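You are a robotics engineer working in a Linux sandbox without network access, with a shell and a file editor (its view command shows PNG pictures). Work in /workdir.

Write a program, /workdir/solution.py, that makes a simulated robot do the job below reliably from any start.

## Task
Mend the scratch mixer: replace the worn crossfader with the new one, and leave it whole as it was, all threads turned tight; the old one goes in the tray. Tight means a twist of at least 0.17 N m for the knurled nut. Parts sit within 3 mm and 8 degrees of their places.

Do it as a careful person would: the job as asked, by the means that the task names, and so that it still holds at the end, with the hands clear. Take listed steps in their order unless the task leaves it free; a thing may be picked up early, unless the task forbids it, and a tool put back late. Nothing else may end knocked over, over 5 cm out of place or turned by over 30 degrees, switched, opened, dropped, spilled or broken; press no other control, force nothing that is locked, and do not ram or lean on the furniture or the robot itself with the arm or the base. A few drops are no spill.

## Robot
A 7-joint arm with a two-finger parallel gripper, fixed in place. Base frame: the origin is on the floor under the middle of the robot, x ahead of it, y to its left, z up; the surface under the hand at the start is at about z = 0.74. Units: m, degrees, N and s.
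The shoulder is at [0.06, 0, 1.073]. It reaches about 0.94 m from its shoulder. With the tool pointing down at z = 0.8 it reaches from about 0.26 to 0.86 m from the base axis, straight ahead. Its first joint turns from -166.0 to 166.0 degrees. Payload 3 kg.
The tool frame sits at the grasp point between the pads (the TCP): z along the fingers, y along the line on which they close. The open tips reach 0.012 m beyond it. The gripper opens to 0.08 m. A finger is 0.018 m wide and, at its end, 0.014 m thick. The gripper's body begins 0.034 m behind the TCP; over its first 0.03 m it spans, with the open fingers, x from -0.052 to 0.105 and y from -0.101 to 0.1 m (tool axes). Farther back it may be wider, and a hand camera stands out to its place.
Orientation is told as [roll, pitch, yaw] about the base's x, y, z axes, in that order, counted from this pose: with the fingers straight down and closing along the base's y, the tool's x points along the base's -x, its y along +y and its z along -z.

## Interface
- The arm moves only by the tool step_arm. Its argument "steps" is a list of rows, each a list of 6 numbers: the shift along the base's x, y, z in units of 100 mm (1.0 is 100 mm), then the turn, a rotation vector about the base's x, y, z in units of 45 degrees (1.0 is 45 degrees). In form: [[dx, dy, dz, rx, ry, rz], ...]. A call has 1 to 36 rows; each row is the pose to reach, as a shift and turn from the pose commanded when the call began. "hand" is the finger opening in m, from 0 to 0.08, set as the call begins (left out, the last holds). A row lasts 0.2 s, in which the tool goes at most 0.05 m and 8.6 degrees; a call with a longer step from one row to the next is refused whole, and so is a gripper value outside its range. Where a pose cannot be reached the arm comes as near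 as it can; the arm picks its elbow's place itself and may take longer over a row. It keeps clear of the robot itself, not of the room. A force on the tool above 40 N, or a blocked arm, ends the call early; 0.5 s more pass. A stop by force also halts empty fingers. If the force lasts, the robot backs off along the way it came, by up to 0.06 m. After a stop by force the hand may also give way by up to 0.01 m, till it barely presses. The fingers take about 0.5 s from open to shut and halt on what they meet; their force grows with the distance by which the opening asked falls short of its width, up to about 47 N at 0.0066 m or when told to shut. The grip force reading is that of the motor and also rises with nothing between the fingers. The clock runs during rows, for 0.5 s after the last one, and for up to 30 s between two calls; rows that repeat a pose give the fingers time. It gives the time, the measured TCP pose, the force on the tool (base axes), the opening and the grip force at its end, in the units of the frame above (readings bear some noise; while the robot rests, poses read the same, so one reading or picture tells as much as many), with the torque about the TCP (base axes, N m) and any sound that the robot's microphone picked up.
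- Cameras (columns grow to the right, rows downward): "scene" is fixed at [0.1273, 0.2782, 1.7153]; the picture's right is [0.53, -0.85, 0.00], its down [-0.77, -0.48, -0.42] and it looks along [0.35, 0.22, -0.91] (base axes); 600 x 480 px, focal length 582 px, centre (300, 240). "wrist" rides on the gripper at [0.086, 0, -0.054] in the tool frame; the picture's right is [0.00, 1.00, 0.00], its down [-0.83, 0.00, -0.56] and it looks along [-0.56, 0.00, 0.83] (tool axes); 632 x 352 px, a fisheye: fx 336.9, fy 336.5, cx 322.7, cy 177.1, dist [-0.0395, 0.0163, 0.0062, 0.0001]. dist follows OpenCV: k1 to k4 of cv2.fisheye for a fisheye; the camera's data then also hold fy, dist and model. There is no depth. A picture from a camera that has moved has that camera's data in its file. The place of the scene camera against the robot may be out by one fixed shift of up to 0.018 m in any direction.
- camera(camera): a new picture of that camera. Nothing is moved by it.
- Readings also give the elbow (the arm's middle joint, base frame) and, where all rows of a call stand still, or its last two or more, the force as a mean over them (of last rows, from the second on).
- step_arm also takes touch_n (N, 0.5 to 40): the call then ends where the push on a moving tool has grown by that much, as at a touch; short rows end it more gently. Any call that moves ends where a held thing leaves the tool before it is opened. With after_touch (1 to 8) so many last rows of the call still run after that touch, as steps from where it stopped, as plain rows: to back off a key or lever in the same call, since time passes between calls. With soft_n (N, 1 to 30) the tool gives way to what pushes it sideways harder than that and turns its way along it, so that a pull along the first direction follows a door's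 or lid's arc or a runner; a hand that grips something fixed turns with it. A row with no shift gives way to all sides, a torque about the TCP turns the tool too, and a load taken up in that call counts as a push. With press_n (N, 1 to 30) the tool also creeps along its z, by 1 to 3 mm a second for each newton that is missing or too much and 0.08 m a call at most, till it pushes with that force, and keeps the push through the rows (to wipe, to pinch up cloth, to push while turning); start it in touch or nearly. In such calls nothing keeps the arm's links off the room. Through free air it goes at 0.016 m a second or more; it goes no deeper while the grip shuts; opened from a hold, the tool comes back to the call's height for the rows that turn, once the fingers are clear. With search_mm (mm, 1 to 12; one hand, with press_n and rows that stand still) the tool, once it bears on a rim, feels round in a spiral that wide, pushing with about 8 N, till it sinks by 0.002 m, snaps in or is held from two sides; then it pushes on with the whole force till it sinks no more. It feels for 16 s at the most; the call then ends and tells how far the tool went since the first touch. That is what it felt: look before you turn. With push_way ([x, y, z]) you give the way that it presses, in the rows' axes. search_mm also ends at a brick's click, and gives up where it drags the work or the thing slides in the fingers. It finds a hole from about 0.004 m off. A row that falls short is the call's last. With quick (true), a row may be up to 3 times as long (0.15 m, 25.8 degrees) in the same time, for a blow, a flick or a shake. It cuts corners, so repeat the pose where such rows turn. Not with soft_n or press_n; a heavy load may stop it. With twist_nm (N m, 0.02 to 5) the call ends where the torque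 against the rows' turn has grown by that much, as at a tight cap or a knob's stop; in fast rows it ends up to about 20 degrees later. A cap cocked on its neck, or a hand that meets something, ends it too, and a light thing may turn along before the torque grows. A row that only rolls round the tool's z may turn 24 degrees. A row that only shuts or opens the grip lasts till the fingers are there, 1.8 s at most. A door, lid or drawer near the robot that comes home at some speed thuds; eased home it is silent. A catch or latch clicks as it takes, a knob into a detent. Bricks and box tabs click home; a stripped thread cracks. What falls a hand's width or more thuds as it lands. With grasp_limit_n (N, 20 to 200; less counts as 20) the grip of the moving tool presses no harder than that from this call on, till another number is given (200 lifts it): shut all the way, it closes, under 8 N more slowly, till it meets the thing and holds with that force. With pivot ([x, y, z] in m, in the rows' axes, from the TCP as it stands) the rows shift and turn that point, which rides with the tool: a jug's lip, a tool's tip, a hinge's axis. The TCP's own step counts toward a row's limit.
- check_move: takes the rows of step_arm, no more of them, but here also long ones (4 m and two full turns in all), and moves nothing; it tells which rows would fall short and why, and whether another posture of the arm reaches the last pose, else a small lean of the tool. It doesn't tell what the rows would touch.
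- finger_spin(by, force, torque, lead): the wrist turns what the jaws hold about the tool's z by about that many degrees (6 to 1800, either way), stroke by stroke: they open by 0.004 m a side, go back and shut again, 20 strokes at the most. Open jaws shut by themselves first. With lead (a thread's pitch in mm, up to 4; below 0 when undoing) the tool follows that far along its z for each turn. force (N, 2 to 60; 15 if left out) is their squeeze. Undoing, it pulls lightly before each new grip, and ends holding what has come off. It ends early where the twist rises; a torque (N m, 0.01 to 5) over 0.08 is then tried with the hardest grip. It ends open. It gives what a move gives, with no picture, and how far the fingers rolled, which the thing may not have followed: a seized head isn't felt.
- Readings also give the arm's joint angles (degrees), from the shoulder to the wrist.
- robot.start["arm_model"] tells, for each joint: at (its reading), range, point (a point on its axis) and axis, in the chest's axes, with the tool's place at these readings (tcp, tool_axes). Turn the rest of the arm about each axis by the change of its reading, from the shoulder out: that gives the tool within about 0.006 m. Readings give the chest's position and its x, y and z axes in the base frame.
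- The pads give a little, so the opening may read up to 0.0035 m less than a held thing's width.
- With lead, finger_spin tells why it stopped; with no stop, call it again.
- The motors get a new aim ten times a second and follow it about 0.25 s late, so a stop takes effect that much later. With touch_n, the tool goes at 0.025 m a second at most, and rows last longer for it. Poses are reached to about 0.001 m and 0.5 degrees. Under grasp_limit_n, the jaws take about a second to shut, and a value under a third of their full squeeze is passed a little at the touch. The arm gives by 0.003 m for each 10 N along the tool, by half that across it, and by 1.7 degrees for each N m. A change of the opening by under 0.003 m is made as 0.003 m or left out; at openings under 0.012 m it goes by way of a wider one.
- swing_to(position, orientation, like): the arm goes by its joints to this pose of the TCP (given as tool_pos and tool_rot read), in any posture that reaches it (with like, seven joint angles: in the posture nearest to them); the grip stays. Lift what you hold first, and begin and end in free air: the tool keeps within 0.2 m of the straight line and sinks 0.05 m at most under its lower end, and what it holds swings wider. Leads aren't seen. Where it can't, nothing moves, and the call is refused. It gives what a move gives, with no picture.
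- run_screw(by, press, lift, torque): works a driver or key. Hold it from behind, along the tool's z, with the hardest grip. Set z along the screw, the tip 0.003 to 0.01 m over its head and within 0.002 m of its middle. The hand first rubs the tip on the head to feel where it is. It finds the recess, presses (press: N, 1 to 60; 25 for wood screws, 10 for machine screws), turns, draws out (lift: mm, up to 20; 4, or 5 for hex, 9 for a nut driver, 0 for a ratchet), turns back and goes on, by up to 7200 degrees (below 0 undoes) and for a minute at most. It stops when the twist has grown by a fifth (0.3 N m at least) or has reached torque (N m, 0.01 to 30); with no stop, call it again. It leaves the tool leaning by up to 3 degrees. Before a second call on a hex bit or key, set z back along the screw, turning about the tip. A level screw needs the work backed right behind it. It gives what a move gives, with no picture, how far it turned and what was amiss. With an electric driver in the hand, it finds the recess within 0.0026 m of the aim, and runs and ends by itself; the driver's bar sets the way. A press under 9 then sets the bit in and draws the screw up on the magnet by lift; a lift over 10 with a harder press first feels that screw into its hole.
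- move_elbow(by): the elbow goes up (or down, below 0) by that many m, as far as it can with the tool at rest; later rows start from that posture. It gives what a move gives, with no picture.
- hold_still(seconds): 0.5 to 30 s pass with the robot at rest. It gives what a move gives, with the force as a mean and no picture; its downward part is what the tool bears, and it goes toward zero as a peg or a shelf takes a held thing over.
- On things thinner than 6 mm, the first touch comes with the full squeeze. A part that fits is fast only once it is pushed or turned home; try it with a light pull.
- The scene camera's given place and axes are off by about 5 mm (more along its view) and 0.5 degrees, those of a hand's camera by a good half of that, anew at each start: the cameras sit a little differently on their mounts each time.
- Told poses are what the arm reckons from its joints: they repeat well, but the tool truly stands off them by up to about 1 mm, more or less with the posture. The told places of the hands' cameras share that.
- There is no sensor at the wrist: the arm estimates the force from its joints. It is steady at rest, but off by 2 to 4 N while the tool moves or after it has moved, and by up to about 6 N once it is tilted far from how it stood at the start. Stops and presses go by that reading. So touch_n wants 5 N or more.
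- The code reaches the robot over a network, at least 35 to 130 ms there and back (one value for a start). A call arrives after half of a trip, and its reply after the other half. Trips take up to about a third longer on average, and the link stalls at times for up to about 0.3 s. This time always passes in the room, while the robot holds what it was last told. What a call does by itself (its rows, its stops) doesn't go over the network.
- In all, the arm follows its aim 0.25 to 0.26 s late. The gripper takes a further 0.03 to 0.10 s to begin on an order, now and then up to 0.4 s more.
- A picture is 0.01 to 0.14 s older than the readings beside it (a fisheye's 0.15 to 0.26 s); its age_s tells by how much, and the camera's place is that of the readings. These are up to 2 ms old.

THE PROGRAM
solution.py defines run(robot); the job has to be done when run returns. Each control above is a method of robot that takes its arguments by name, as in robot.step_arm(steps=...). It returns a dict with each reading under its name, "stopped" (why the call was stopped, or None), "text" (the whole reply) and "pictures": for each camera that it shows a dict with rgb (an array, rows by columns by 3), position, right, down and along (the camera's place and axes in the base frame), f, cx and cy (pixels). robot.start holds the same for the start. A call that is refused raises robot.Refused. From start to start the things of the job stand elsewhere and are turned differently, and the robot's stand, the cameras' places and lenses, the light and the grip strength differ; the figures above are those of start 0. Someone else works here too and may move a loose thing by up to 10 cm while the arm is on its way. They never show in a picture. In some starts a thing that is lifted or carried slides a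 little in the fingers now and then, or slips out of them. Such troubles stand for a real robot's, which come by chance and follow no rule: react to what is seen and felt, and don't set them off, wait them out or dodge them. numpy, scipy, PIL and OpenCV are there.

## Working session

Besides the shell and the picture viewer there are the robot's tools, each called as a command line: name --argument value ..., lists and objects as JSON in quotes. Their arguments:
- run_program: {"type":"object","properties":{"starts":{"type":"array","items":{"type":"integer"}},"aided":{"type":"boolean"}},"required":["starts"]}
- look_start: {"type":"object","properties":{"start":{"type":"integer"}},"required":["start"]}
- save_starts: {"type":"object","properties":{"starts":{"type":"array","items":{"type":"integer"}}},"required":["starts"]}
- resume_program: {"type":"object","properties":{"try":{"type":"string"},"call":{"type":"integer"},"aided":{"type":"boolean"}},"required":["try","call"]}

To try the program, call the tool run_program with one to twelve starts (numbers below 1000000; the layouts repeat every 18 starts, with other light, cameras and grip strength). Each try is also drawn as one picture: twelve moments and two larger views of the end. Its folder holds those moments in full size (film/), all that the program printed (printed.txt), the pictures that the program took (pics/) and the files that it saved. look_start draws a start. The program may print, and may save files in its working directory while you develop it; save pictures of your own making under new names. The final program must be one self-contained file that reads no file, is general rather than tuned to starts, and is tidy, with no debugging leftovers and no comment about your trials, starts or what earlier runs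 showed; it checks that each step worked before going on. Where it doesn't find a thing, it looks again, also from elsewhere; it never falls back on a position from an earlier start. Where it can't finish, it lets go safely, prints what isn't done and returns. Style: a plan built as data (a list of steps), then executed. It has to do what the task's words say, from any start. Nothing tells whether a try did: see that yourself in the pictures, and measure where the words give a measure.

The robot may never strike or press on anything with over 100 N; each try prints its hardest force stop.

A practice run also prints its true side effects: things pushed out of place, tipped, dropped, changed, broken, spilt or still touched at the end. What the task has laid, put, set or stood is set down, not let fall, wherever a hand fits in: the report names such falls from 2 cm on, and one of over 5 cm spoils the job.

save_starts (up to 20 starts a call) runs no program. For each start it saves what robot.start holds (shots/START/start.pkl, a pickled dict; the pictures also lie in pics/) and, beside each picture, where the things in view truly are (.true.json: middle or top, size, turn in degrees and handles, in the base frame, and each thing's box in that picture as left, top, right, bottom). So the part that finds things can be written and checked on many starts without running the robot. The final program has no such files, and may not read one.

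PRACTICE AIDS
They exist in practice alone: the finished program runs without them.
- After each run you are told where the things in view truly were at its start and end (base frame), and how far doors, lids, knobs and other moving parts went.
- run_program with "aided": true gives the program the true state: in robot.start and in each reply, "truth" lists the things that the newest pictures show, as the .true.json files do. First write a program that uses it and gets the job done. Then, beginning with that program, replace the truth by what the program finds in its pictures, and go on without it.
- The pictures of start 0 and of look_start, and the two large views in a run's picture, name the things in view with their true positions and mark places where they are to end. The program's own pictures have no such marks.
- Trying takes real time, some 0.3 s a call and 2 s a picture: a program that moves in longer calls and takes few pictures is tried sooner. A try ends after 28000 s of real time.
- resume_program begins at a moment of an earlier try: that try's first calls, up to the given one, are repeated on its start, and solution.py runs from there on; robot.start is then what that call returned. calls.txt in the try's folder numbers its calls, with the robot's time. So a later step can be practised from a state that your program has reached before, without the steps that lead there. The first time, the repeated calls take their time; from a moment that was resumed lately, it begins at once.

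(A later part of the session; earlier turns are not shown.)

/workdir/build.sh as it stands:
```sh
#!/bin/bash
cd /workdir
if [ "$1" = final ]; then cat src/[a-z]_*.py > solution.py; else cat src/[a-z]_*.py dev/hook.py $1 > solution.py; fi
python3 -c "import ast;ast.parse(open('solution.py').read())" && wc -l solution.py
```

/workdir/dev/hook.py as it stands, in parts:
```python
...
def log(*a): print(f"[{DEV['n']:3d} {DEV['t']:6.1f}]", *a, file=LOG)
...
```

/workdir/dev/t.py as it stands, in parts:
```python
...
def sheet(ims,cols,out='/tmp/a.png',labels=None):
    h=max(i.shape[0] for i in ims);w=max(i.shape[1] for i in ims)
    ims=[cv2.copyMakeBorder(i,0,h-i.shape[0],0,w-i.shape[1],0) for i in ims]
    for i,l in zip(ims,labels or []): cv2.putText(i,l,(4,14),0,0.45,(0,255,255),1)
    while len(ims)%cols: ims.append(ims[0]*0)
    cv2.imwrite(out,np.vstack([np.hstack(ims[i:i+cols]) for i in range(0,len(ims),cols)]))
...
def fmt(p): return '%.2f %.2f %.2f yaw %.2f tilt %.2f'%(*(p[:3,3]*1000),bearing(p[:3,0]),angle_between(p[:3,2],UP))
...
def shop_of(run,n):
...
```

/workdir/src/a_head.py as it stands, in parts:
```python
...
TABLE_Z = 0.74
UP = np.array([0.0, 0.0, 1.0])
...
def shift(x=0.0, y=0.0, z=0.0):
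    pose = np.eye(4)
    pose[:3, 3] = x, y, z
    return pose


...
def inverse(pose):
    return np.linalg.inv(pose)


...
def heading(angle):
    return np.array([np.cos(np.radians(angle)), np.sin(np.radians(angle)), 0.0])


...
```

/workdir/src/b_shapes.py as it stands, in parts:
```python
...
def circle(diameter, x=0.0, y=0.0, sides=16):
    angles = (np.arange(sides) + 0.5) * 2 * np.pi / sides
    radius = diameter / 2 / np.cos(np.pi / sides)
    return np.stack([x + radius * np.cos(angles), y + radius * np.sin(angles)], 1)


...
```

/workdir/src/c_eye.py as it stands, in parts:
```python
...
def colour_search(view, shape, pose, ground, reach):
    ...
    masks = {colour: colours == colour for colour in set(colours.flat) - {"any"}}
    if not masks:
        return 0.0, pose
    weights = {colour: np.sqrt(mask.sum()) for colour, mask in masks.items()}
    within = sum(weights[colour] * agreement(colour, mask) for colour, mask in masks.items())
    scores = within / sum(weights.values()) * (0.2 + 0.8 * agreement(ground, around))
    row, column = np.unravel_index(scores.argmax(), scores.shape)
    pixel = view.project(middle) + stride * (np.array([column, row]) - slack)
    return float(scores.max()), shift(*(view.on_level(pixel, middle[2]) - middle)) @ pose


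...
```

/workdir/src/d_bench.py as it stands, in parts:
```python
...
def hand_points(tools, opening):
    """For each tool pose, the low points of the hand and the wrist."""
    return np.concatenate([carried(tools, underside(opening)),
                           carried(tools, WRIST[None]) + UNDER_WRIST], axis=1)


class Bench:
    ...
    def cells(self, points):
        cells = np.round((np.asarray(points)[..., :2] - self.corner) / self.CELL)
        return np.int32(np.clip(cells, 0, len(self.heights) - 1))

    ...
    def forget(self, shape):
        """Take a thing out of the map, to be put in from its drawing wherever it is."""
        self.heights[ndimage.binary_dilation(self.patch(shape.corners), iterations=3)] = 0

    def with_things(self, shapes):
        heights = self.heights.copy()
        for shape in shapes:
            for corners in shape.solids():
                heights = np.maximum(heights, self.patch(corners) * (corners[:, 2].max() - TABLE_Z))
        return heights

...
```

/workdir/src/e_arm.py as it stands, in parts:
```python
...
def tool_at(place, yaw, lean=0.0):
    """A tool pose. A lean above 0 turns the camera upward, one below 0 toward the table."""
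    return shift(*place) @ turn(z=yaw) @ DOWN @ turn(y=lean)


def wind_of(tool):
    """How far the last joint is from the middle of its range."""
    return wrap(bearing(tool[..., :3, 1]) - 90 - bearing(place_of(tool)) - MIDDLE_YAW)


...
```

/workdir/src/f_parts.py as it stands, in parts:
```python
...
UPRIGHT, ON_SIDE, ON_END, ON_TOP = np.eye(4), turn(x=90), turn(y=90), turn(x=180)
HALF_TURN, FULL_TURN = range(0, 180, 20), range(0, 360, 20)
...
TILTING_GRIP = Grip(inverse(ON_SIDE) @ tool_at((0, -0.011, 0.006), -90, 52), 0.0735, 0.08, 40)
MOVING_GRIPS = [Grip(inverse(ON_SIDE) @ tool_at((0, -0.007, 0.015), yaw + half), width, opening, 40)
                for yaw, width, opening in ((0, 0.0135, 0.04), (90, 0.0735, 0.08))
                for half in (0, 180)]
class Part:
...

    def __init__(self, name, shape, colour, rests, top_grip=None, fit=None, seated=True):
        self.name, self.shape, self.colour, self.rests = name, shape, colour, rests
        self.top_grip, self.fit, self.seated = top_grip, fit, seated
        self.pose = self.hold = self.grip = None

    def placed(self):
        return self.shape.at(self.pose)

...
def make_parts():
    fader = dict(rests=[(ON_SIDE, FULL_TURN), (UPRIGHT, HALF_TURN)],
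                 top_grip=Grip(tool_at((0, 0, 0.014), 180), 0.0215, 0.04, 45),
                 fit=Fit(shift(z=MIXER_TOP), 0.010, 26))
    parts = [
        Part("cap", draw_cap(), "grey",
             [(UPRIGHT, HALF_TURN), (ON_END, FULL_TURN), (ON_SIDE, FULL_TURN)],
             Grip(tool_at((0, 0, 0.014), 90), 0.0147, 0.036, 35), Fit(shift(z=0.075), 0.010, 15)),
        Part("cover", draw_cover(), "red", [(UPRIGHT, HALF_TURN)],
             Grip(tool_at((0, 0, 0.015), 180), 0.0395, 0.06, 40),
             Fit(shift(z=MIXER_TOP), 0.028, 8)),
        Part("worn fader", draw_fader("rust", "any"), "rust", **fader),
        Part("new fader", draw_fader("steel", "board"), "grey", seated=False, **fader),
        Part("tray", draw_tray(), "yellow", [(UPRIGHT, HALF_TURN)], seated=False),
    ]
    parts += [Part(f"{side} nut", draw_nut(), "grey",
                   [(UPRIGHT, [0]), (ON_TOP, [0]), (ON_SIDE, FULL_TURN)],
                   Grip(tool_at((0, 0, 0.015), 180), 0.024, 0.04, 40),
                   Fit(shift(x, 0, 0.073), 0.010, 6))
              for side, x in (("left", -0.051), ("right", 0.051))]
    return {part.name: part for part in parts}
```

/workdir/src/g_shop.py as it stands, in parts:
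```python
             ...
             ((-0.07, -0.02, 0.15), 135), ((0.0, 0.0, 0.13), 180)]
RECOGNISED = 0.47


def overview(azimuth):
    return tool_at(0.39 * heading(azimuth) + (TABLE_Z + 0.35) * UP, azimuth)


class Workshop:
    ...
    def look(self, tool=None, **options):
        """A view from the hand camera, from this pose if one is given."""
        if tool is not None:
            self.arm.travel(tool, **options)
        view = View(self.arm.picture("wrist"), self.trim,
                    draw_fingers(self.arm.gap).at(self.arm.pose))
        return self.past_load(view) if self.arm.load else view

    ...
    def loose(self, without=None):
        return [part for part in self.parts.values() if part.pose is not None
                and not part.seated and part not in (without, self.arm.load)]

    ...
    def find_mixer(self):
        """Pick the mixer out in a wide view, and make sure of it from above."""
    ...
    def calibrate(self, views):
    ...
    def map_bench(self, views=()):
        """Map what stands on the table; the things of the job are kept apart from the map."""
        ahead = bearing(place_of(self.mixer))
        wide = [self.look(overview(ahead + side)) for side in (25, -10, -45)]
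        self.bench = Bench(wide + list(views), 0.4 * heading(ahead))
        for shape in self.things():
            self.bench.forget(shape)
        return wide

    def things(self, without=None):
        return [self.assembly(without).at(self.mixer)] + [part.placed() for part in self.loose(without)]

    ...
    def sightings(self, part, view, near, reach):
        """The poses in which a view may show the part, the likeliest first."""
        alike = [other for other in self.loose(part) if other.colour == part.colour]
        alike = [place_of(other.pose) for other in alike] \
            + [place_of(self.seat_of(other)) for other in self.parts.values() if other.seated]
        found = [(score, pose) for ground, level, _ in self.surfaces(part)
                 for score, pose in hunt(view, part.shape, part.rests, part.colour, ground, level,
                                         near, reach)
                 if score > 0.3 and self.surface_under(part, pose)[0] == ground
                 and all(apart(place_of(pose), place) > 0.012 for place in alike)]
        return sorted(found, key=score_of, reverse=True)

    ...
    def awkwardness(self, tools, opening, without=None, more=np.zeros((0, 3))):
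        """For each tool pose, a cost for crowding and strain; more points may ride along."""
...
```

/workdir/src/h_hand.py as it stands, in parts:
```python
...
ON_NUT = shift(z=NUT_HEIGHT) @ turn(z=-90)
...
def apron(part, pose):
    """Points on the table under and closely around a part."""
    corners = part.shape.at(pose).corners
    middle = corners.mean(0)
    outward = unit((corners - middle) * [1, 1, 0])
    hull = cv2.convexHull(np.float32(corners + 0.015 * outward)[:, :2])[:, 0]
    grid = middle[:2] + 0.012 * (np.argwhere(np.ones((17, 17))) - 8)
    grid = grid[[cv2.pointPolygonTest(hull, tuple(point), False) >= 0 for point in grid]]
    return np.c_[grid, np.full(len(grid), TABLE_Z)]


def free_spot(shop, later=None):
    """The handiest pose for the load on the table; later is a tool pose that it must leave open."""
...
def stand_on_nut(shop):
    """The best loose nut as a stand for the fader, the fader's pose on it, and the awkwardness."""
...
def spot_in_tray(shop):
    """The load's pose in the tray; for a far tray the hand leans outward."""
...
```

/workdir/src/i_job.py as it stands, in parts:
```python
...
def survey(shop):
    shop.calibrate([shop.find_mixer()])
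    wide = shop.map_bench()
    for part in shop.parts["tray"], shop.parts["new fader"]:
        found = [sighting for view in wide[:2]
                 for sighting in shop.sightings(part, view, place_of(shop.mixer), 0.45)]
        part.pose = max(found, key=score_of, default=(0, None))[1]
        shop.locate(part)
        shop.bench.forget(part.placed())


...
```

View /tmp/a.png

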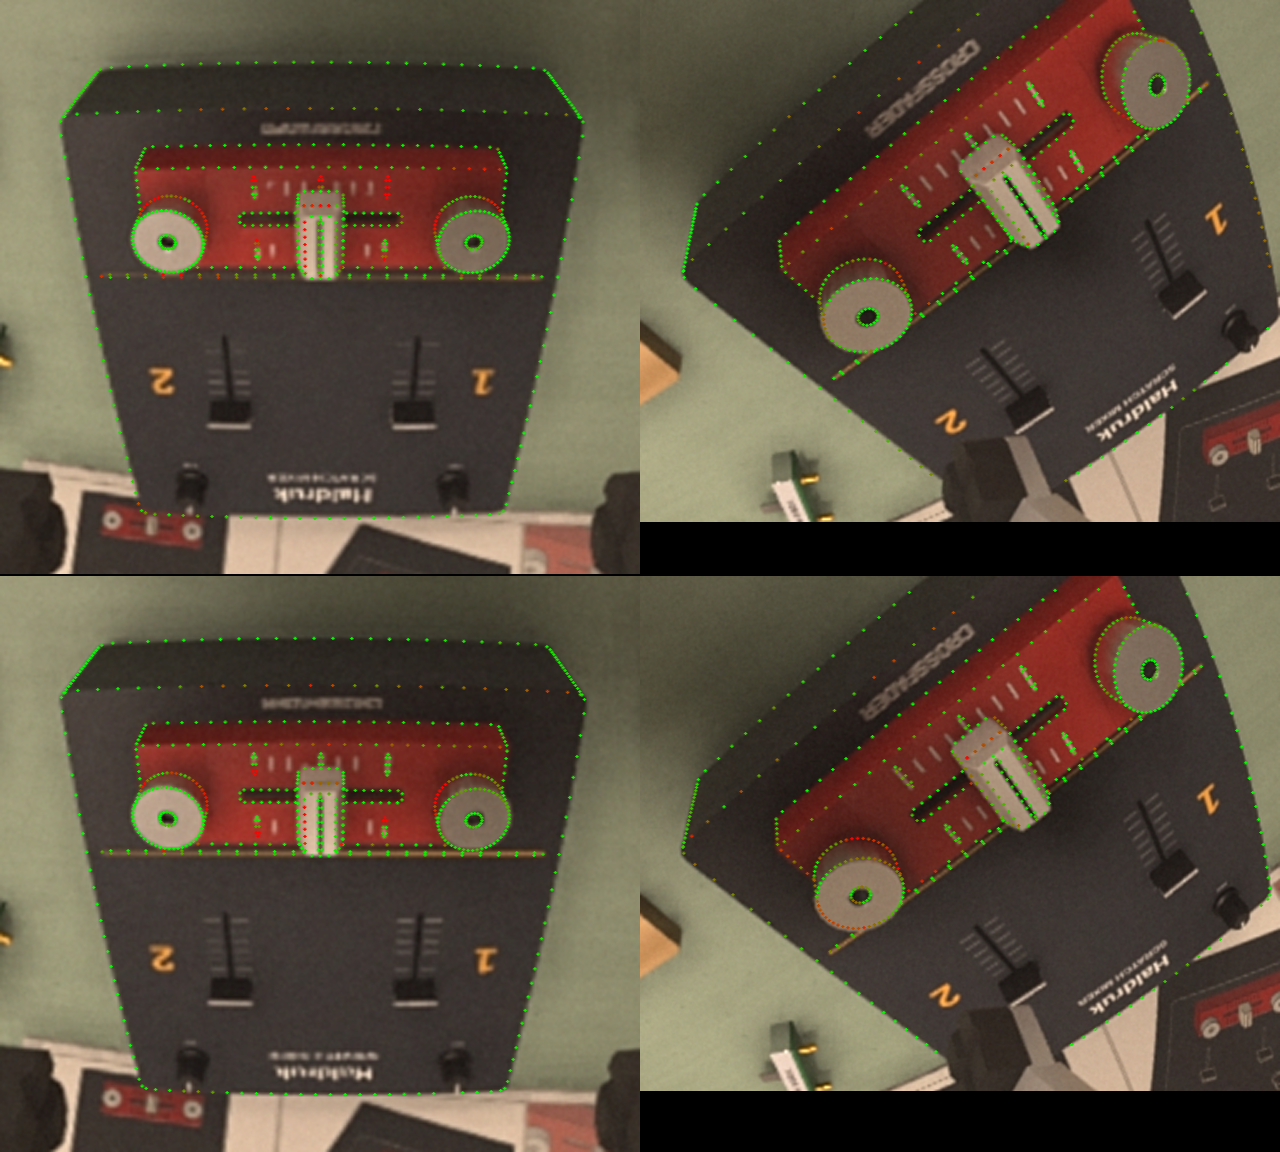

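```bash
cd /workdir && python3 - <<'EOF'
def sub(p,a,b):
    s=open(p).read(); assert a in s,(p,a); open(p,'w').write(s.replace(a,b))
sub('src/c_eye.py',"return float(scores.max()), shift(","return max(float(scores.max()), 0.0), shift(")
sub('src/h_hand.py',"np.float32(corners + 0.015 * outward)[:, :2]","np.float32((corners + 0.015 * outward)[:, :2].copy())")
sub('src/f_parts.py',"top_grip=None, fit=None, seated=True):","top_grip=None, fit=None, seated=True, sure=0.47):")
sub('src/f_parts.py',"self.top_grip, self.fit, self.seated = top_grip, fit, seated","self.top_grip, self.fit, self.seated, self.sure = top_grip, fit, seated, sure")
sub('src/f_parts.py','[(UPRIGHT, HALF_TURN)], seated=False)','[(UPRIGHT, HALF_TURN)], seated=False, sure=0.3)')
sub('src/g_shop.py',"RECOGNISED = 0.47\n","")
sub('src/g_shop.py',"RECOGNISED","part.sure")
sub('src/g_shop.py',"if score > 0.3 and self.surface_under","if score > 0.65 * part.sure and self.surface_under")
EOF
cat >> dev/t.py <<'EOF'
def draw_map(shop,marks=(),sc=3):
    h=shop.bench.with_things(shop.things()); im=np.zeros(h.shape+(3,),np.uint8); im[shop.bench.table]=(60,90,60)
    im[h>0]=cv2.applyColorMap(np.uint8(np.clip(h/.1,0,1)*255),cv2.COLORMAP_JET)[h>0]
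    im=cv2.resize(im,None,fx=sc,fy=sc,interpolation=cv2.INTER_NEAREST)
    for pts,col in marks:
        for p in pts: q=((p[:2]-shop.bench.corner)/shop.bench.CELL+.5)*sc; cv2.circle(im,(int(q[1]),int(q[0])),1,col,-1)
    a=shop.bench.cells(np.array([.15,-.45]))*sc; b=shop.bench.cells(np.array([1.0,.85]))*sc
    return im[a[0]:b[0],a[1]:b[1]][::-1,::-1].copy()
EOF
cat > /tmp/t3.py <<'EOF'
exec(open('/workdir/dev/t.py').read())
ims=[]
for run in ('015_start0','015_start2','015_start4'):
    shop,v=shop_of(run,12); marks=[]; P=shop.parts
    for q in shop.loose(): shop.bench.forget(q.placed())
    def hold(p,g): p.seated=False; p.grip=g; p.hold=inverse(g.frame); shop.arm.load=p
    def low(t,o): x=hand_points(t[None],o)[0]; return x[x[:,2]<.80]
    for name in ('cap','right nut','new fader','left nut','cover'):
        p=P[name]; t0=time.time()
        if name=='new fader':
            print('  direct',shop.awkwardness([p.pose@TILTING_GRIP.frame],.08,p),[shop.awkwardness([p.pose@g.frame],g.opening,p).round(2) for g in MOVING_GRIPS])
            hold(p,MOVING_GRIPS[0]); pose=free_spot(shop,TILTING_GRIP.frame); marks.append((low(pose@TILTING_GRIP.frame,.08),(255,0,255)))
            print('  tilt',shop.awkwardness([pose@TILTING_GRIP.frame],.08,p),wind_of(pose@TILTING_GRIP.frame))
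            c,n,pose=stand_on_nut(shop); print('  stand',c,wind_of(pose@TILTING_GRIP.frame)); marks.append((low(pose@TILTING_GRIP.frame,.08),(255,255,255)))
        else:
            hold(p,p.top_grip); pose=free_spot(shop,ON_NUT@TILTING_GRIP.frame if name=='right nut' else None)
        p.pose=pose; shop.arm.load=None; print(run,name,fmt(pose),round(time.time()-t0,1))
    hold(P['worn fader'],P['worn fader'].top_grip); t0=time.time(); pose=spot_in_tray(shop); print('tray',fmt(pose),time.time()-t0); P['worn fader'].pose=pose; shop.arm.load=None
    ims.append(draw_map(shop,marks))
sheet(ims,2)
EOF
python3 /tmp/t3.py
```

```text
015_start0 cap 613.81 150.68 740.00 yaw -30.00 tilt 0.00 0.4
015_start0 right nut 673.81 150.68 740.00 yaw -135.00 tilt 0.00 0.4
  direct [4.9933473] [array([0.61]), array([2.36]), array([2.28]), array([2.43])]
  tilt [0.78966838] -131.3384398013697
  stand 0.1414158126076625 -108.04894843175515
015_start0 new fader 673.81 150.68 755.00 yaw 40.00 tilt 0.00 0.5
015_start0 left nut 593.81 250.68 740.00 yaw -30.00 tilt 0.00 0.2
015_start0 cover 453.81 90.68 740.00 yaw -150.00 tilt 0.00 0.2
tray 470.52 610.35 758.50 yaw -135.17 tilt 12.00 0.07870054244995117
015_start2 cap 492.50 466.63 740.00 yaw -90.00 tilt 0.00 0.2
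015_start2 right nut 712.50 246.63 740.00 yaw -105.00 tilt 0.00 0.4
  direct [3.63228054] [array([0.06]), array([0.05]), array([1.56]), array([0.04])]
  tilt [0.22668542] 17.42801620789325
  stand 0.16250294908698415 16.30655307809971
015_start2 new fader 712.50 246.63 755.00 yaw 170.00 tilt 0.00 0.4
015_start2 left nut 472.50 386.63 740.00 yaw -150.00 tilt 0.00 0.2
015_start2 cover 672.50 146.63 740.00 yaw -165.00 tilt 0.00 0.2
tray 583.23 637.87 757.02 yaw 163.84 tilt 18.00 0.07427191734313965
015_start4 cap 471.23 -1.29 740.00 yaw -15.00 tilt 0.00 0.2
015_start4 right nut 471.23 -181.29 740.00 yaw -165.00 tilt 0.00 0.4
  direct [8.53889397] [array([0.08]), array([1.39]), array([0.11]), array([0.08])]
  tilt [0.32812946] -134.81318697516787
  stand 0.10808296320957908 -3.506579382835554
015_start4 new fader 471.23 -181.29 755.00 yaw 110.00 tilt 0.00 0.5
015_start4 left nut 471.23 78.71 740.00 yaw -135.00 tilt 0.00 0.2
015_start4 cover 671.23 -1.29 740.00 yaw -165.00 tilt 0.00 0.2
tray 644.39 503.52 760.20 yaw -118.98 tilt 18.00 0.07381629943847656
```

View /tmp/a.png

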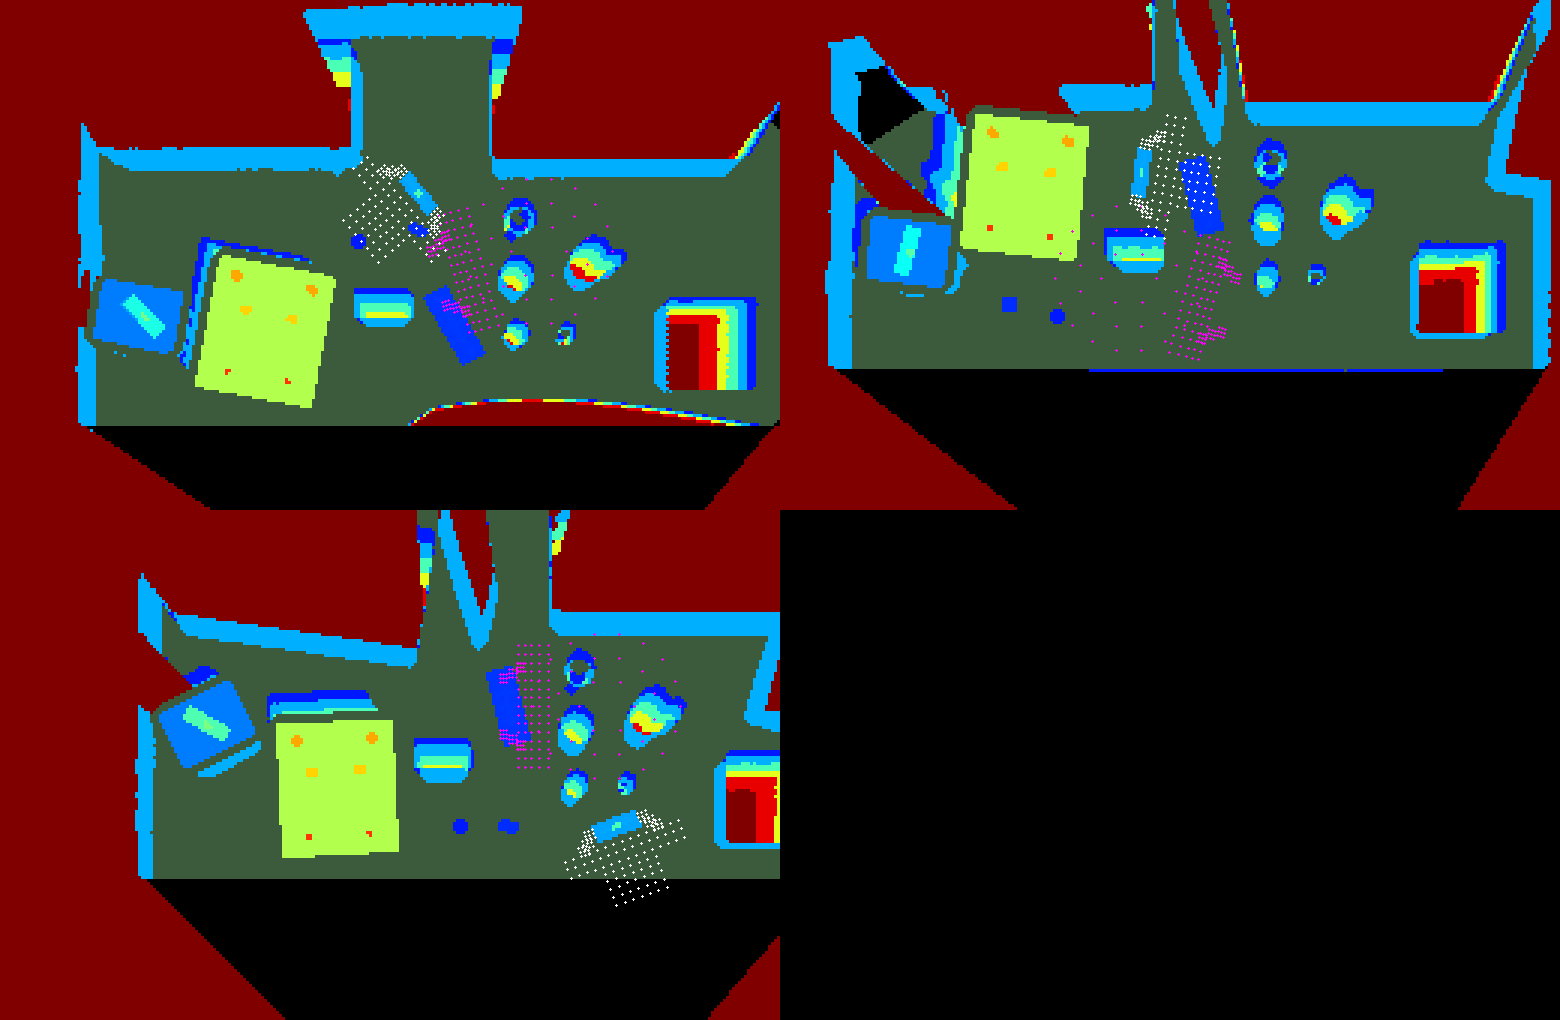

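```bash
cd /workdir && cat > dev/sub.py <<'EOF'
def sub(p,a,b):
    p='/workdir/src/'+p if '/' not in p else p
    s=open(p).read(); assert a in s,(p,a); open(p,'w').write(s.replace(a,b))
EOF
python3 - <<'EOF'
exec(open('dev/sub.py').read())
sub('g_shop.py','''def overview(azimuth):
    return tool_at(0.39 * heading(azimuth) + (TABLE_Z + 0.35) * UP, azimuth)
''','''def overview(azimuth, from_behind=False):
    radius, yaw = (0.6, azimuth + 140) if from_behind else (0.39, azimuth)
    return tool_at(radius * heading(azimuth) + (TABLE_Z + 0.35) * UP, yaw)
''')
sub('g_shop.py','''        wide = [self.look(overview(ahead + side)) for side in (25, -10, -45)]
''','''        wide = [self.look(overview(ahead + side)) for side in (25, -10, -45)]
        wide += [self.look(overview(ahead + side, True)) for side in (-45, -20, 10)]
''')
sub('i_job.py','''    shop.calibrate([shop.find_mixer()])
    wide = shop.map_bench()
''','''    wide = shop.map_bench(shop.calibrate([shop.find_mixer()]))
''')
EOF
./build.sh
```

```text
1477 solution.py
```

run_program --starts '[0,1,2,4]' --aided true

```text
start 0: the program ran to its end; ended at 543 s after 318 calls; force stops 0; side effects: none; picture: runs/016_start0/film.png
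truly, at the start (base frame, m): scratch mixer middle [0.443, 0.406, 0.781], turned -101.0 degrees; fader cover middle [0.369, 0.42, 0.804], turned -101.0 degrees; fader cap middle [0.369, 0.42, 0.824], turned -101.0 degrees; new crossfader middle [0.658, 0.228, 0.751], turned 13.0 degrees; knurled nut middle [0.378, 0.47, 0.82], turned -101.0 degrees; knurled nut middle [0.359, 0.37, 0.82], turned -101.0 degrees; worn crossfader middle [0.369, 0.42, 0.805], turned -101.0 degrees; scrap tray top [0.471, 0.618, 0.744], turned -100.0 degrees; speaker driver middle [0.435, -0.01, 0.748], turned -90.0 degrees; grille cap middle [0.53, -0.01, 0.75], turned -90.0 degrees; spare part holder middle [0.485, 0.21, 0.747], turned -90.0 degrees; felt ring middle [0.435, -0.09, 0.749], turned -90.0 degrees; scratch mixer channel two gain knob middle [0.512, 0.328, 0.803], turned to 0.0 degrees (shut -140.0, open 140.0); scratch mixer channel two fader middle [0.465, 0.361, 0.801], slid to 0.036 (shut 0.0, open 0.045); ear pad middle [0.625, -0.015, 0.749], turned -90.0 degrees; ear cup middle [0.555, -0.141, 0.753], turned -90.0 degrees
truly, at the end (base frame, m): scratch mixer middle [0.443, 0.406, 0.781], turned -101.0 degrees; fader cover middle [0.494, 0.09, 0.749], turned -150.0 degrees; fader cap middle [0.414, 0.151, 0.749], turned -45.0 degrees; new crossfader middle [0.595, 0.169, 0.765], turned 180.0 degrees; knurled nut middle [0.394, 0.23, 0.748], turned -151.0 degrees; worn crossfader middle [0.457, 0.593, 0.759], turned -55.0 degrees; scrap tray top [0.472, 0.619, 0.744], turned -100.0 degrees; scratch mixer channel two fader middle [0.465, 0.361, 0.801], slid to 0.036 (shut 0.0, open 0.045); scratch mixer channel two gain knob middle [0.512, 0.328, 0.803], turned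 to 0.0 degrees (shut -140.0, open 140.0); scratch mixer channel one fader middle [0.479, 0.44, 0.801], slid to 0.036 (shut 0.0, open 0.045); spare part holder middle [0.485, 0.21, 0.747], turned -90.0 degrees; scratch mixer channel one gain knob middle [0.535, 0.453, 0.803], turned to 0.0 degrees (shut -140.0, open 140.0); speaker driver middle [0.435, -0.01, 0.748], turned -90.0 degrees
truly, parts that move: scratch mixer channel two gain knob turns from -140 (shut) to 140 (open) degrees: 0 at the start, 0 to 0 on the way, 0 at the end; scratch mixer channel two fader slides from 0 (shut) to 45 (open) mm: 36 at the start, 36 to 36 on the way, 36 at the end; scratch mixer channel one fader slides from 0 (shut) to 45 (open) mm: 36 at the start, 36 to 36 on the way, 36 at the end; scratch mixer channel one gain knob turns from -140 (shut) to 140 (open) degrees: 0 at the start, 0 to 0 on the way, 0 at the end
put the worn fader in the tray: the arm did not get where it was sent
put the worn fader in the tray: the arm did not get where it was sent
put the worn fader in the tray: the arm did not get where it was sent
put the worn fader in the tray: the arm did not get where it was sent
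put the worn fader in the tray: the arm did not get where it was sent
put the worn fader in the tray: the arm did not get where it was sent
Not done: put the worn fader in the tray; plug in the new fader; put the cover back; do the left nut up tight; do the right nut up tight; push the cap on; take the hand away
t=543 calls=318 cpu=72

start 1: the program ran to its end; ended at 416 s after 254 calls; force stops 0; side effects: none; picture: runs/016_start1/film.png
truly, at the start (base frame, m): scratch mixer middle [0.652, 0.472, 0.781], turned -85.0 degrees; fader cover middle [0.576, 0.466, 0.804], turned -85.0 degrees; fader cap middle [0.576, 0.466, 0.824], turned -85.0 degrees; new crossfader middle [0.725, 0.285, 0.751], turned -24.0 degrees; knurled nut middle [0.572, 0.517, 0.82], turned -85.0 degrees; knurled nut middle [0.581, 0.415, 0.82], turned -85.0 degrees; worn crossfader middle [0.576, 0.466, 0.805], turned -85.0 degrees; scrap tray top [0.52, 0.67, 0.744], turned -83.0 degrees; scratch mixer channel two fader middle [0.685, 0.435, 0.801], slid to 0.036 (shut 0.0, open 0.045); scratch mixer channel one fader middle [0.678, 0.515, 0.801], slid to 0.036 (shut 0.0, open 0.045); spare part holder middle [0.585, 0.26, 0.747], turned -90.0 degrees; tray middle [0.52, 0.67, 0.752], turned -83.0 degrees
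truly, at the end (base frame, m): scratch mixer middle [0.65, 0.472, 0.781], turned -85.0 degrees; fader cover middle [0.681, 0.201, 0.749], turned -120.0 degrees; fader cap middle [0.48, 0.361, 0.749], turned -75.0 degrees; knurled nut middle [0.461, 0.441, 0.748], turned -177.0 degrees; worn crossfader middle [0.514, 0.663, 0.759], turned -120.0 degrees; scrap tray top [0.52, 0.67, 0.744], turned -83.0 degrees; scratch mixer channel one fader middle [0.676, 0.514, 0.801], slid to 0.036 (shut 0.0, open 0.045); tray middle [0.52, 0.67, 0.752], turned -83.0 degrees; scratch mixer channel two fader middle [0.683, 0.435, 0.801], slid to 0.036 (shut 0.0, open 0.045); spare part holder middle [0.585, 0.26, 0.747], turned -90.0 degrees; scratch mixer channel one gain knob middle [0.727, 0.543, 0.803], turned to -0.0 degrees (shut -140.0, open 140.0); scratch mixer channel two gain knob middle [0.738, 0.415, 0.803], turned to -0.0 degrees (shut -140.0, open 140.0)
truly, parts that move: scratch mixer channel two fader slides from 0 (shut) to 45 (open) mm: 36 at the start, 36 to 36 on the way, 36 at the end; scratch mixer channel one fader slides from 0 (shut) to 45 (open) mm: 36 at the start, 36 to 36 on the way, 36 at the end; scratch mixer channel one gain knob turns from -140 (shut) to 140 (open) degrees: 0 at the start, 0 to 0 on the way, -0 at the end; scratch mixer channel two gain knob turns from -140 (shut) to 140 (open) degrees: 0 at the start, 0 to 0 on the way, -0 at the end
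put the worn fader in the tray: the arm did not get where it was sent
put the worn fader in the tray: the arm did not get where it was sent
put the worn fader in the tray: the arm did not get where it was sent
put the worn fader in the tray: the arm did not get where it was sent
put the worn fader in the tray: the arm did not get where it was sent
put the worn fader in the tray: the arm did not get where it was sent
Not done: put the worn fader in the tray; plug in the new fader; put the cover back; do the left nut up tight; do the right nut up tight; push the cap on; take the hand away
t=416 calls=254 cpu=34

start 2: the program ran to its end; ended at 382 s after 230 calls; force stops 0; side effects: none; picture: runs/016_start2/film.png
truly, at the start (base frame, m): scratch mixer middle [0.687, 0.442, 0.781], turned -96.0 degrees; fader cover middle [0.612, 0.451, 0.804], turned -96.0 degrees; fader cap middle [0.612, 0.451, 0.824], turned -96.0 degrees; new crossfader middle [0.465, 0.373, 0.751], turned 172.0 degrees; knurled nut middle [0.617, 0.501, 0.82], turned -96.0 degrees; knurled nut middle [0.606, 0.4, 0.82], turned -96.0 degrees; worn crossfader middle [0.612, 0.451, 0.805], turned -96.0 degrees; scrap tray top [0.578, 0.636, 0.744], turned -96.0 degrees
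truly, at the end (base frame, m): scratch mixer middle [0.688, 0.442, 0.781], turned -96.0 degrees; fader cover middle [0.513, 0.167, 0.749], turned -90.0 degrees; fader cap middle [0.491, 0.468, 0.749], turned -90.0 degrees; new crossfader middle [0.693, 0.247, 0.765], turned -180.0 degrees; knurled nut middle [0.471, 0.387, 0.748], turned -173.0 degrees; knurled nut middle [0.693, 0.248, 0.748], turned -104.0 degrees; worn crossfader middle [0.572, 0.614, 0.759], turned -59.0 degrees; scrap tray top [0.578, 0.636, 0.744], turned -96.0 degrees; tray middle [0.578, 0.636, 0.752], turned -96.0 degrees; scratch mixer channel two fader middle [0.713, 0.399, 0.801], slid to 0.036 (shut 0.0, open 0.045); scratch mixer channel one fader middle [0.721, 0.479, 0.801], slid to 0.036 (shut 0.0, open 0.045); spare part holder middle [0.585, 0.26, 0.747], turned -90.0 degrees; scratch mixer channel two gain knob middle [0.762, 0.37, 0.803], turned to 0.0 degrees (shut -140.0, open 140.0); scratch mixer channel one gain knob middle [0.776, 0.497, 0.803], turned to 0.0 degrees (shut -140.0, open 140.0)
truly, parts that move: scratch mixer channel two fader slides from 0 (shut) to 45 (open) mm: 36 at the start, 36 to 36 on the way, 36 at the end; scratch mixer channel one fader slides from 0 (shut) to 45 (open) mm: 36 at the start, 36 to 36 on the way, 36 at the end; scratch mixer channel two gain knob turns from -140 (shut) to 140 (open) degrees: 0 at the start, 0 to 0 on the way, 0 at the end; scratch mixer channel one gain knob turns from -140 (shut) to 140 (open) degrees: 0 at the start, 0 to 0 on the way, 0 at the end
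put the worn fader in the tray: the arm did not get where it was sent
put the worn fader in the tray: the arm did not get where it was sent
put the worn fader in the tray: the arm did not get where it was sent
put the worn fader in the tray: the arm did not get where it was sent
put the worn fader in the tray: the arm did not get where it was sent
put the worn fader in the tray: the arm did not get where it was sent
Not done: put the worn fader in the tray; plug in the new fader; put the cover back; do the left nut up tight; do the right nut up tight; push the cap on; take the hand away
t=382 calls=230 cpu=27

start 4: the program ran to its end; ended at 613 s after 339 calls; force stops 0; side effects: none; picture: runs/016_start4/film.png
truly, at the start (base frame, m): scratch mixer middle [0.534, 0.285, 0.781], turned -87.0 degrees; fader cover middle [0.458, 0.281, 0.804], turned -87.0 degrees; fader cap middle [0.458, 0.281, 0.824], turned -87.0 degrees; new crossfader middle [0.489, 0.091, 0.751], turned 64.0 degrees; knurled nut middle [0.455, 0.332, 0.82], turned -87.0 degrees; knurled nut middle [0.461, 0.23, 0.82], turned -87.0 degrees; worn crossfader middle [0.458, 0.281, 0.805], turned -87.0 degrees; scrap tray top [0.641, 0.503, 0.744], turned -62.0 degrees; scratch mixer channel two fader middle [0.565, 0.247, 0.801], slid to 0.036 (shut 0.0, open 0.045); scratch mixer channel two gain knob middle [0.619, 0.226, 0.803], turned to 0.0 degrees (shut -140.0, open 140.0); spare part holder middle [0.585, 0.11, 0.747], turned -90.0 degrees; scratch mixer channel one fader middle [0.561, 0.327, 0.801], slid to 0.036 (shut 0.0, open 0.045); scratch mixer channel one gain knob middle [0.612, 0.354, 0.803], turned to 0.0 degrees (shut -140.0, open 140.0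); speaker driver middle [0.535, -0.11, 0.748], turned -90.0 degrees; grille cap middle [0.63, -0.11, 0.75], turned -90.0 degrees; felt ring middle [0.535, -0.19, 0.749], turned -90.0 degrees
truly, at the end (base frame, m): scratch mixer middle [0.531, 0.284, 0.781], turned -87.0 degrees; fader cover middle [0.455, 0.28, 0.804], turned -87.0 degrees; fader cap middle [0.455, 0.28, 0.823], turned -87.0 degrees; new crossfader middle [0.455, 0.279, 0.805], turned -87.0 degrees; knurled nut middle [0.452, 0.331, 0.82], turned -123.0 degrees; knurled nut middle [0.458, 0.229, 0.82], turned -122.0 degrees; worn crossfader middle [0.646, 0.492, 0.764], turned -105.0 degrees; scrap tray top [0.641, 0.503, 0.744], turned -62.0 degrees; scratch mixer channel two fader middle [0.562, 0.245, 0.801], slid to 0.036 (shut 0.0, open 0.045); scratch mixer channel one fader middle [0.558, 0.325, 0.801], slid to 0.036 (shut 0.0, open 0.045); scratch mixer channel two gain knob middle [0.616, 0.224, 0.803], turned to -0.0 degrees (shut -140.0, open 140.0); scratch mixer channel one gain knob middle [0.609, 0.352, 0.803], turned to -0.0 degrees (shut -140.0, open 140.0); spare part holder middle [0.585, 0.11, 0.747], turned -90.0 degrees
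truly, parts that move: scratch mixer channel two fader slides from 0 (shut) to 45 (open) mm: 36 at the start, 36 to 36 on the way, 36 at the end; scratch mixer channel two gain knob turns from -140 (shut) to 140 (open) degrees: 0 at the start, 0 to 0 on the way, -0 at the end; scratch mixer channel one fader slides from 0 (shut) to 45 (open) mm: 36 at the start, 36 to 36 on the way, 36 at the end; scratch mixer channel one gain knob turns from -140 (shut) to 140 (open) degrees: 0 at the start, 0 to 0 on the way, -0 at the end
stand the new fader on its pins' end: the new fader is no longer where it was
Done: the new fader is in, the mixer is whole and the worn fader is in the tray.
t=613 calls=339 cpu=16
```

```bash
cd /workdir && cat > dev/lg.sh <<'EOF'
#!/bin/bash
# lg.sh run from-pattern count : filtered log
f=$(ls -d /workdir/runs/$1*)/log.txt
grep -v -E "view [0-9]+|x1[0-3] \{'hand': 0.0(33|16|21)\}" $f | sed -n "/$2/,\$p" | head -${3:-60} | cut -c1-${4:-230}
EOF
chmod +x dev/lg.sh; dev/lg.sh 016_start2 "put the worn" 48 330
```

```text
[168  292.1] ===== put the worn fader in the tray
[169  294.8]    x9 {'hand': 0.07} [612.5, 450.9, 864.9] [-0.1, 0.0, 83.8] F [-0.8, -0.5, -1.1] gap 70.5 
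[170  294.8] mixer 0.86 (613.1 450.4 740.0 yaw -96.6 tilt 0.0) TRUE d=[0.6, -1.3, 0.5] yaw -96.0 tilt 0
[170  294.8] standoff worn fader 0.5 [0.83, 0.83, 0.83] TRUE d=[1.1, -0.6, 0.1] yaw -96.0 tilt 0
[171  295.9]    x2 {'hand': 0.04} [613.2, 450.6, 844.2] [0.1, 0.3, 83.3] F [-1.3, -1.2, 1.1] gap 40.5 
[172  298.1]    x8 {'touch_n': 7} [613.4, 450.3, 809.1] [-0.1, 0.0, 83.3] F [-0.8, -1.2, -0.5] gap 40.5 
[173  299.1]    x1 {'hand': 0} [612.3, 450.5, 808.8] [0.0, 0.0, 83.4] F [-3.7, -1.5, -0.2] gap 21.3 
[174  300.5]    x4 {'touch_n': 31} [612.8, 450.5, 826.4] [-0.1, 0.0, 83.3] F [-1.1, -1.2, -1.6] gap 21.3 heard: pop
[175  301.7]    x3  [613.0, 450.7, 846.5] [-0.1, 0.0, 83.3] F [-0.3, -0.9, -0.7] gap 21.3 
[176  304.1]    x9  [536.6, 590.3, 864.7] [-0.2, -0.2, 92.5] F [-0.8, -0.9, 0.0] gap 21.1 
[177  304.1] in hand worn fader [0.75, 0.75] off [ 0.1 -0.3  5.2] [-0.1 -0.   0.2] TRUE d=[1.0, -0.8, -0.4] yaw -87.0 tilt 0
[177  304.1] shows tray True 0.46 (577.9 634.3 740.0 yaw 84.1 tilt 0.0) TRUE d=[-0.1, -1.7, 8.5] yaw -96.0 tilt None
[178  304.1] chose cost 0.57 (best 0.57) (575.8 614.5 774.1 yaw -59.6 tilt 168.0) wind 28
[179  307.0]    x10  [576.0, 614.3, 829.1] [-11.4, -3.4, 120.3] F [-1.5, -0.8, -0.2] gap 21.1 
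[180  307.0] in hand worn fader [0.77, 0.77] off [ 0.1 -0.3  5.2] [-0.1 -0.   0.2] TRUE d=[0.6, -0.3, 0.3] yaw -60.0 tilt 12
[181  308.2]    x2  [575.8, 613.9, 798.7] [-11.3, -3.4, 120.3] F [0.0, -1.3, 0.1] gap 21.1 
[182  310.2]    x7 {'touch_n': 7} [576.1, 614.9, 773.8] [-11.3, -3.4, 120.3] F [-1.7, 0.0, 0.9] gap 21.1 stopped in row 7: TOUCH
[183  311.2]    x1 {'hand': 0.04} [576.1, 614.9, 773.7] [-11.3, -3.4, 120.3] F [-1.6, -0.3, 0.6] gap 40.0 
[184  312.8]    x5  [575.6, 614.7, 828.4] [-11.4, -3.4, 120.3] F [-2.1, -0.5, 0.6] gap 40.0 
[185  314.6]    x6  [538.1, 574.2, 865.5] [0.0, -0.3, 91.9] F [-0.2, -1.0, -1.1] gap 40.0 
[186  314.6] shows worn fader False 0.16 (572.1 610.8 755.4 yaw -63.2 tilt 11.7) TRUE d=[-1.4, -4.6, 6.3] yaw -59.0 tilt 47
[187  315.9]    x3  [530.1, 541.7, 939.7] [0.0, -0.2, 77.1] F [-0.7, -0.3, 0.0] gap 40.0 
[188  315.9] sightings worn fader []
[189  319.1]    x5  [562.8, 550.9, 939.9] [0.0, 0.2, 137.1] F [-1.7, -0.5, 1.1] gap 40.0 
[190  319.1] sightings worn fader []
[191  323.2]    x10  [349.5, 172.3, 1089.0] [-0.1, -0.2, 26.3] F [-0.4, 0.5, -0.9] gap 40.0 
[192  323.2] sightings worn fader [('0.41', '(709.9 503.5 806.0 yaw 38.9 tilt 90.0)'), ('0.41', '(750.0 533.9 806.0 yaw 41.0 tilt 90.0)'), ('0.36', '(568.3 614.6 753.8 yaw 121.0 tilt 0.0)'), ('0.32', '(566.1 271.2 749.8 yaw 89.6 tilt 0.0)')]
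[193  327.5]    x10  [661.7, 468.7, 864.5] [0.0, 0.0, 80.3] F [-0.4, -0.1, -0.6] gap 40.0 
[194  327.5] shows worn fader False 0.09 (739.3 529.6 806.0 yaw 29.2 tilt 90.0) TRUE d=[172.2, -93.2, 47.0] yaw -59.0 tilt 47
[195  329.3]    x4  [696.8, 496.8, 865.5] [0.0, -0.1, 80.3] F [-1.2, -1.7, -0.4] gap 40.0 out of reach, approached as far as the arm can: row 3 (row 3: the arm is stretched; short by 0.005 m and 0.0 degrees)
[195  329.3] !!!!! SETBACK the arm did not get where it was sent
[196  330.3]    x1 {'hand': 0.056} [696.9, 496.3, 864.9] [0.0, -0.1, 80.3] F [-1.8, -1.3, -0.4] gap 55.9 
[197  331.3]    x2  [697.1, 496.1, 870.6] [0.0, -0.1, 80.3] F [-1.2, -1.5, -0.5] gap 55.9 
[198  333.3]    x5  [538.2, 573.9, 865.1] [-0.1, 0.0, 92.1] F [0.7, -0.4, 0.1] gap 55.9 
[199  333.3] shows worn fader False 0.18 (570.7 610.0 755.4 yaw -58.0 tilt 11.7) TRUE d=[-2.6, -5.6, 6.3] yaw -59.0 tilt 47
[200  334.7]    x3  [530.6, 540.2, 939.6] [0.1, 0.1, 76.9] F [-1.2, -2.0, 0.0] gap 55.9 
[201  334.7] sightings worn fader []
[202  338.1]    x5  [563.0, 550.5, 939.7] [-0.1, 0.3, 136.8] F [-0.7, -1.0, -0.1] gap 55.9 
[203  338.1] sightings worn fader []
[204  342.3]    x10  [348.9, 173.1, 1089.4] [0.1, 0.0, 26.3] F [-1.2, -1.4, -1.0] gap 55.9 
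[205  342.3] sightings worn fader [('0.35', '(566.5 267.9 749.8 yaw 89.5 tilt 0.0)')]
[206  346.0]    x7  [566.5, 268.2, 864.9] [0.2, 0.1, 70.3] F [-0.4, -0.8, -0.3] gap 55.9 
[207  346.0] shows worn fader False 0.21 (573.0 265.0 749.8 yaw 89.6 tilt 0.0) TRUE d=[1.0, -349.0, 0.9] yaw -59.0 tilt 47
[208  349.2]    x12  [187.8, 341.8, 1090.7] [-0.1, -0.1, 61.6] F [-0.4, -0.6, -0.5] gap 55.9 
[209  349.2] sightings worn fader [('0.34', '(582.2 271.8 749.8 yaw 93.2 tilt 0.0)')]
[210  354.3]    x10  [581.8, 273.6, 865.1] [-0.1, 0.1, 69.8] F [-1.1, -1.4, -0.3] gap 55.9 
[211  354.3] shows worn fader False 0.08 (596.2 264.9 749.8 yaw 85.4 tilt 0.0) TRUE d=[24.2, -349.1, 0.9] yaw -59.0 tilt 47
[212  357.8]    x10  [386.1, -59.6, 1089.6] [-0.1, -0.3, -8.6] F [-1.4, -0.9, -0.9] gap 55.9 
```

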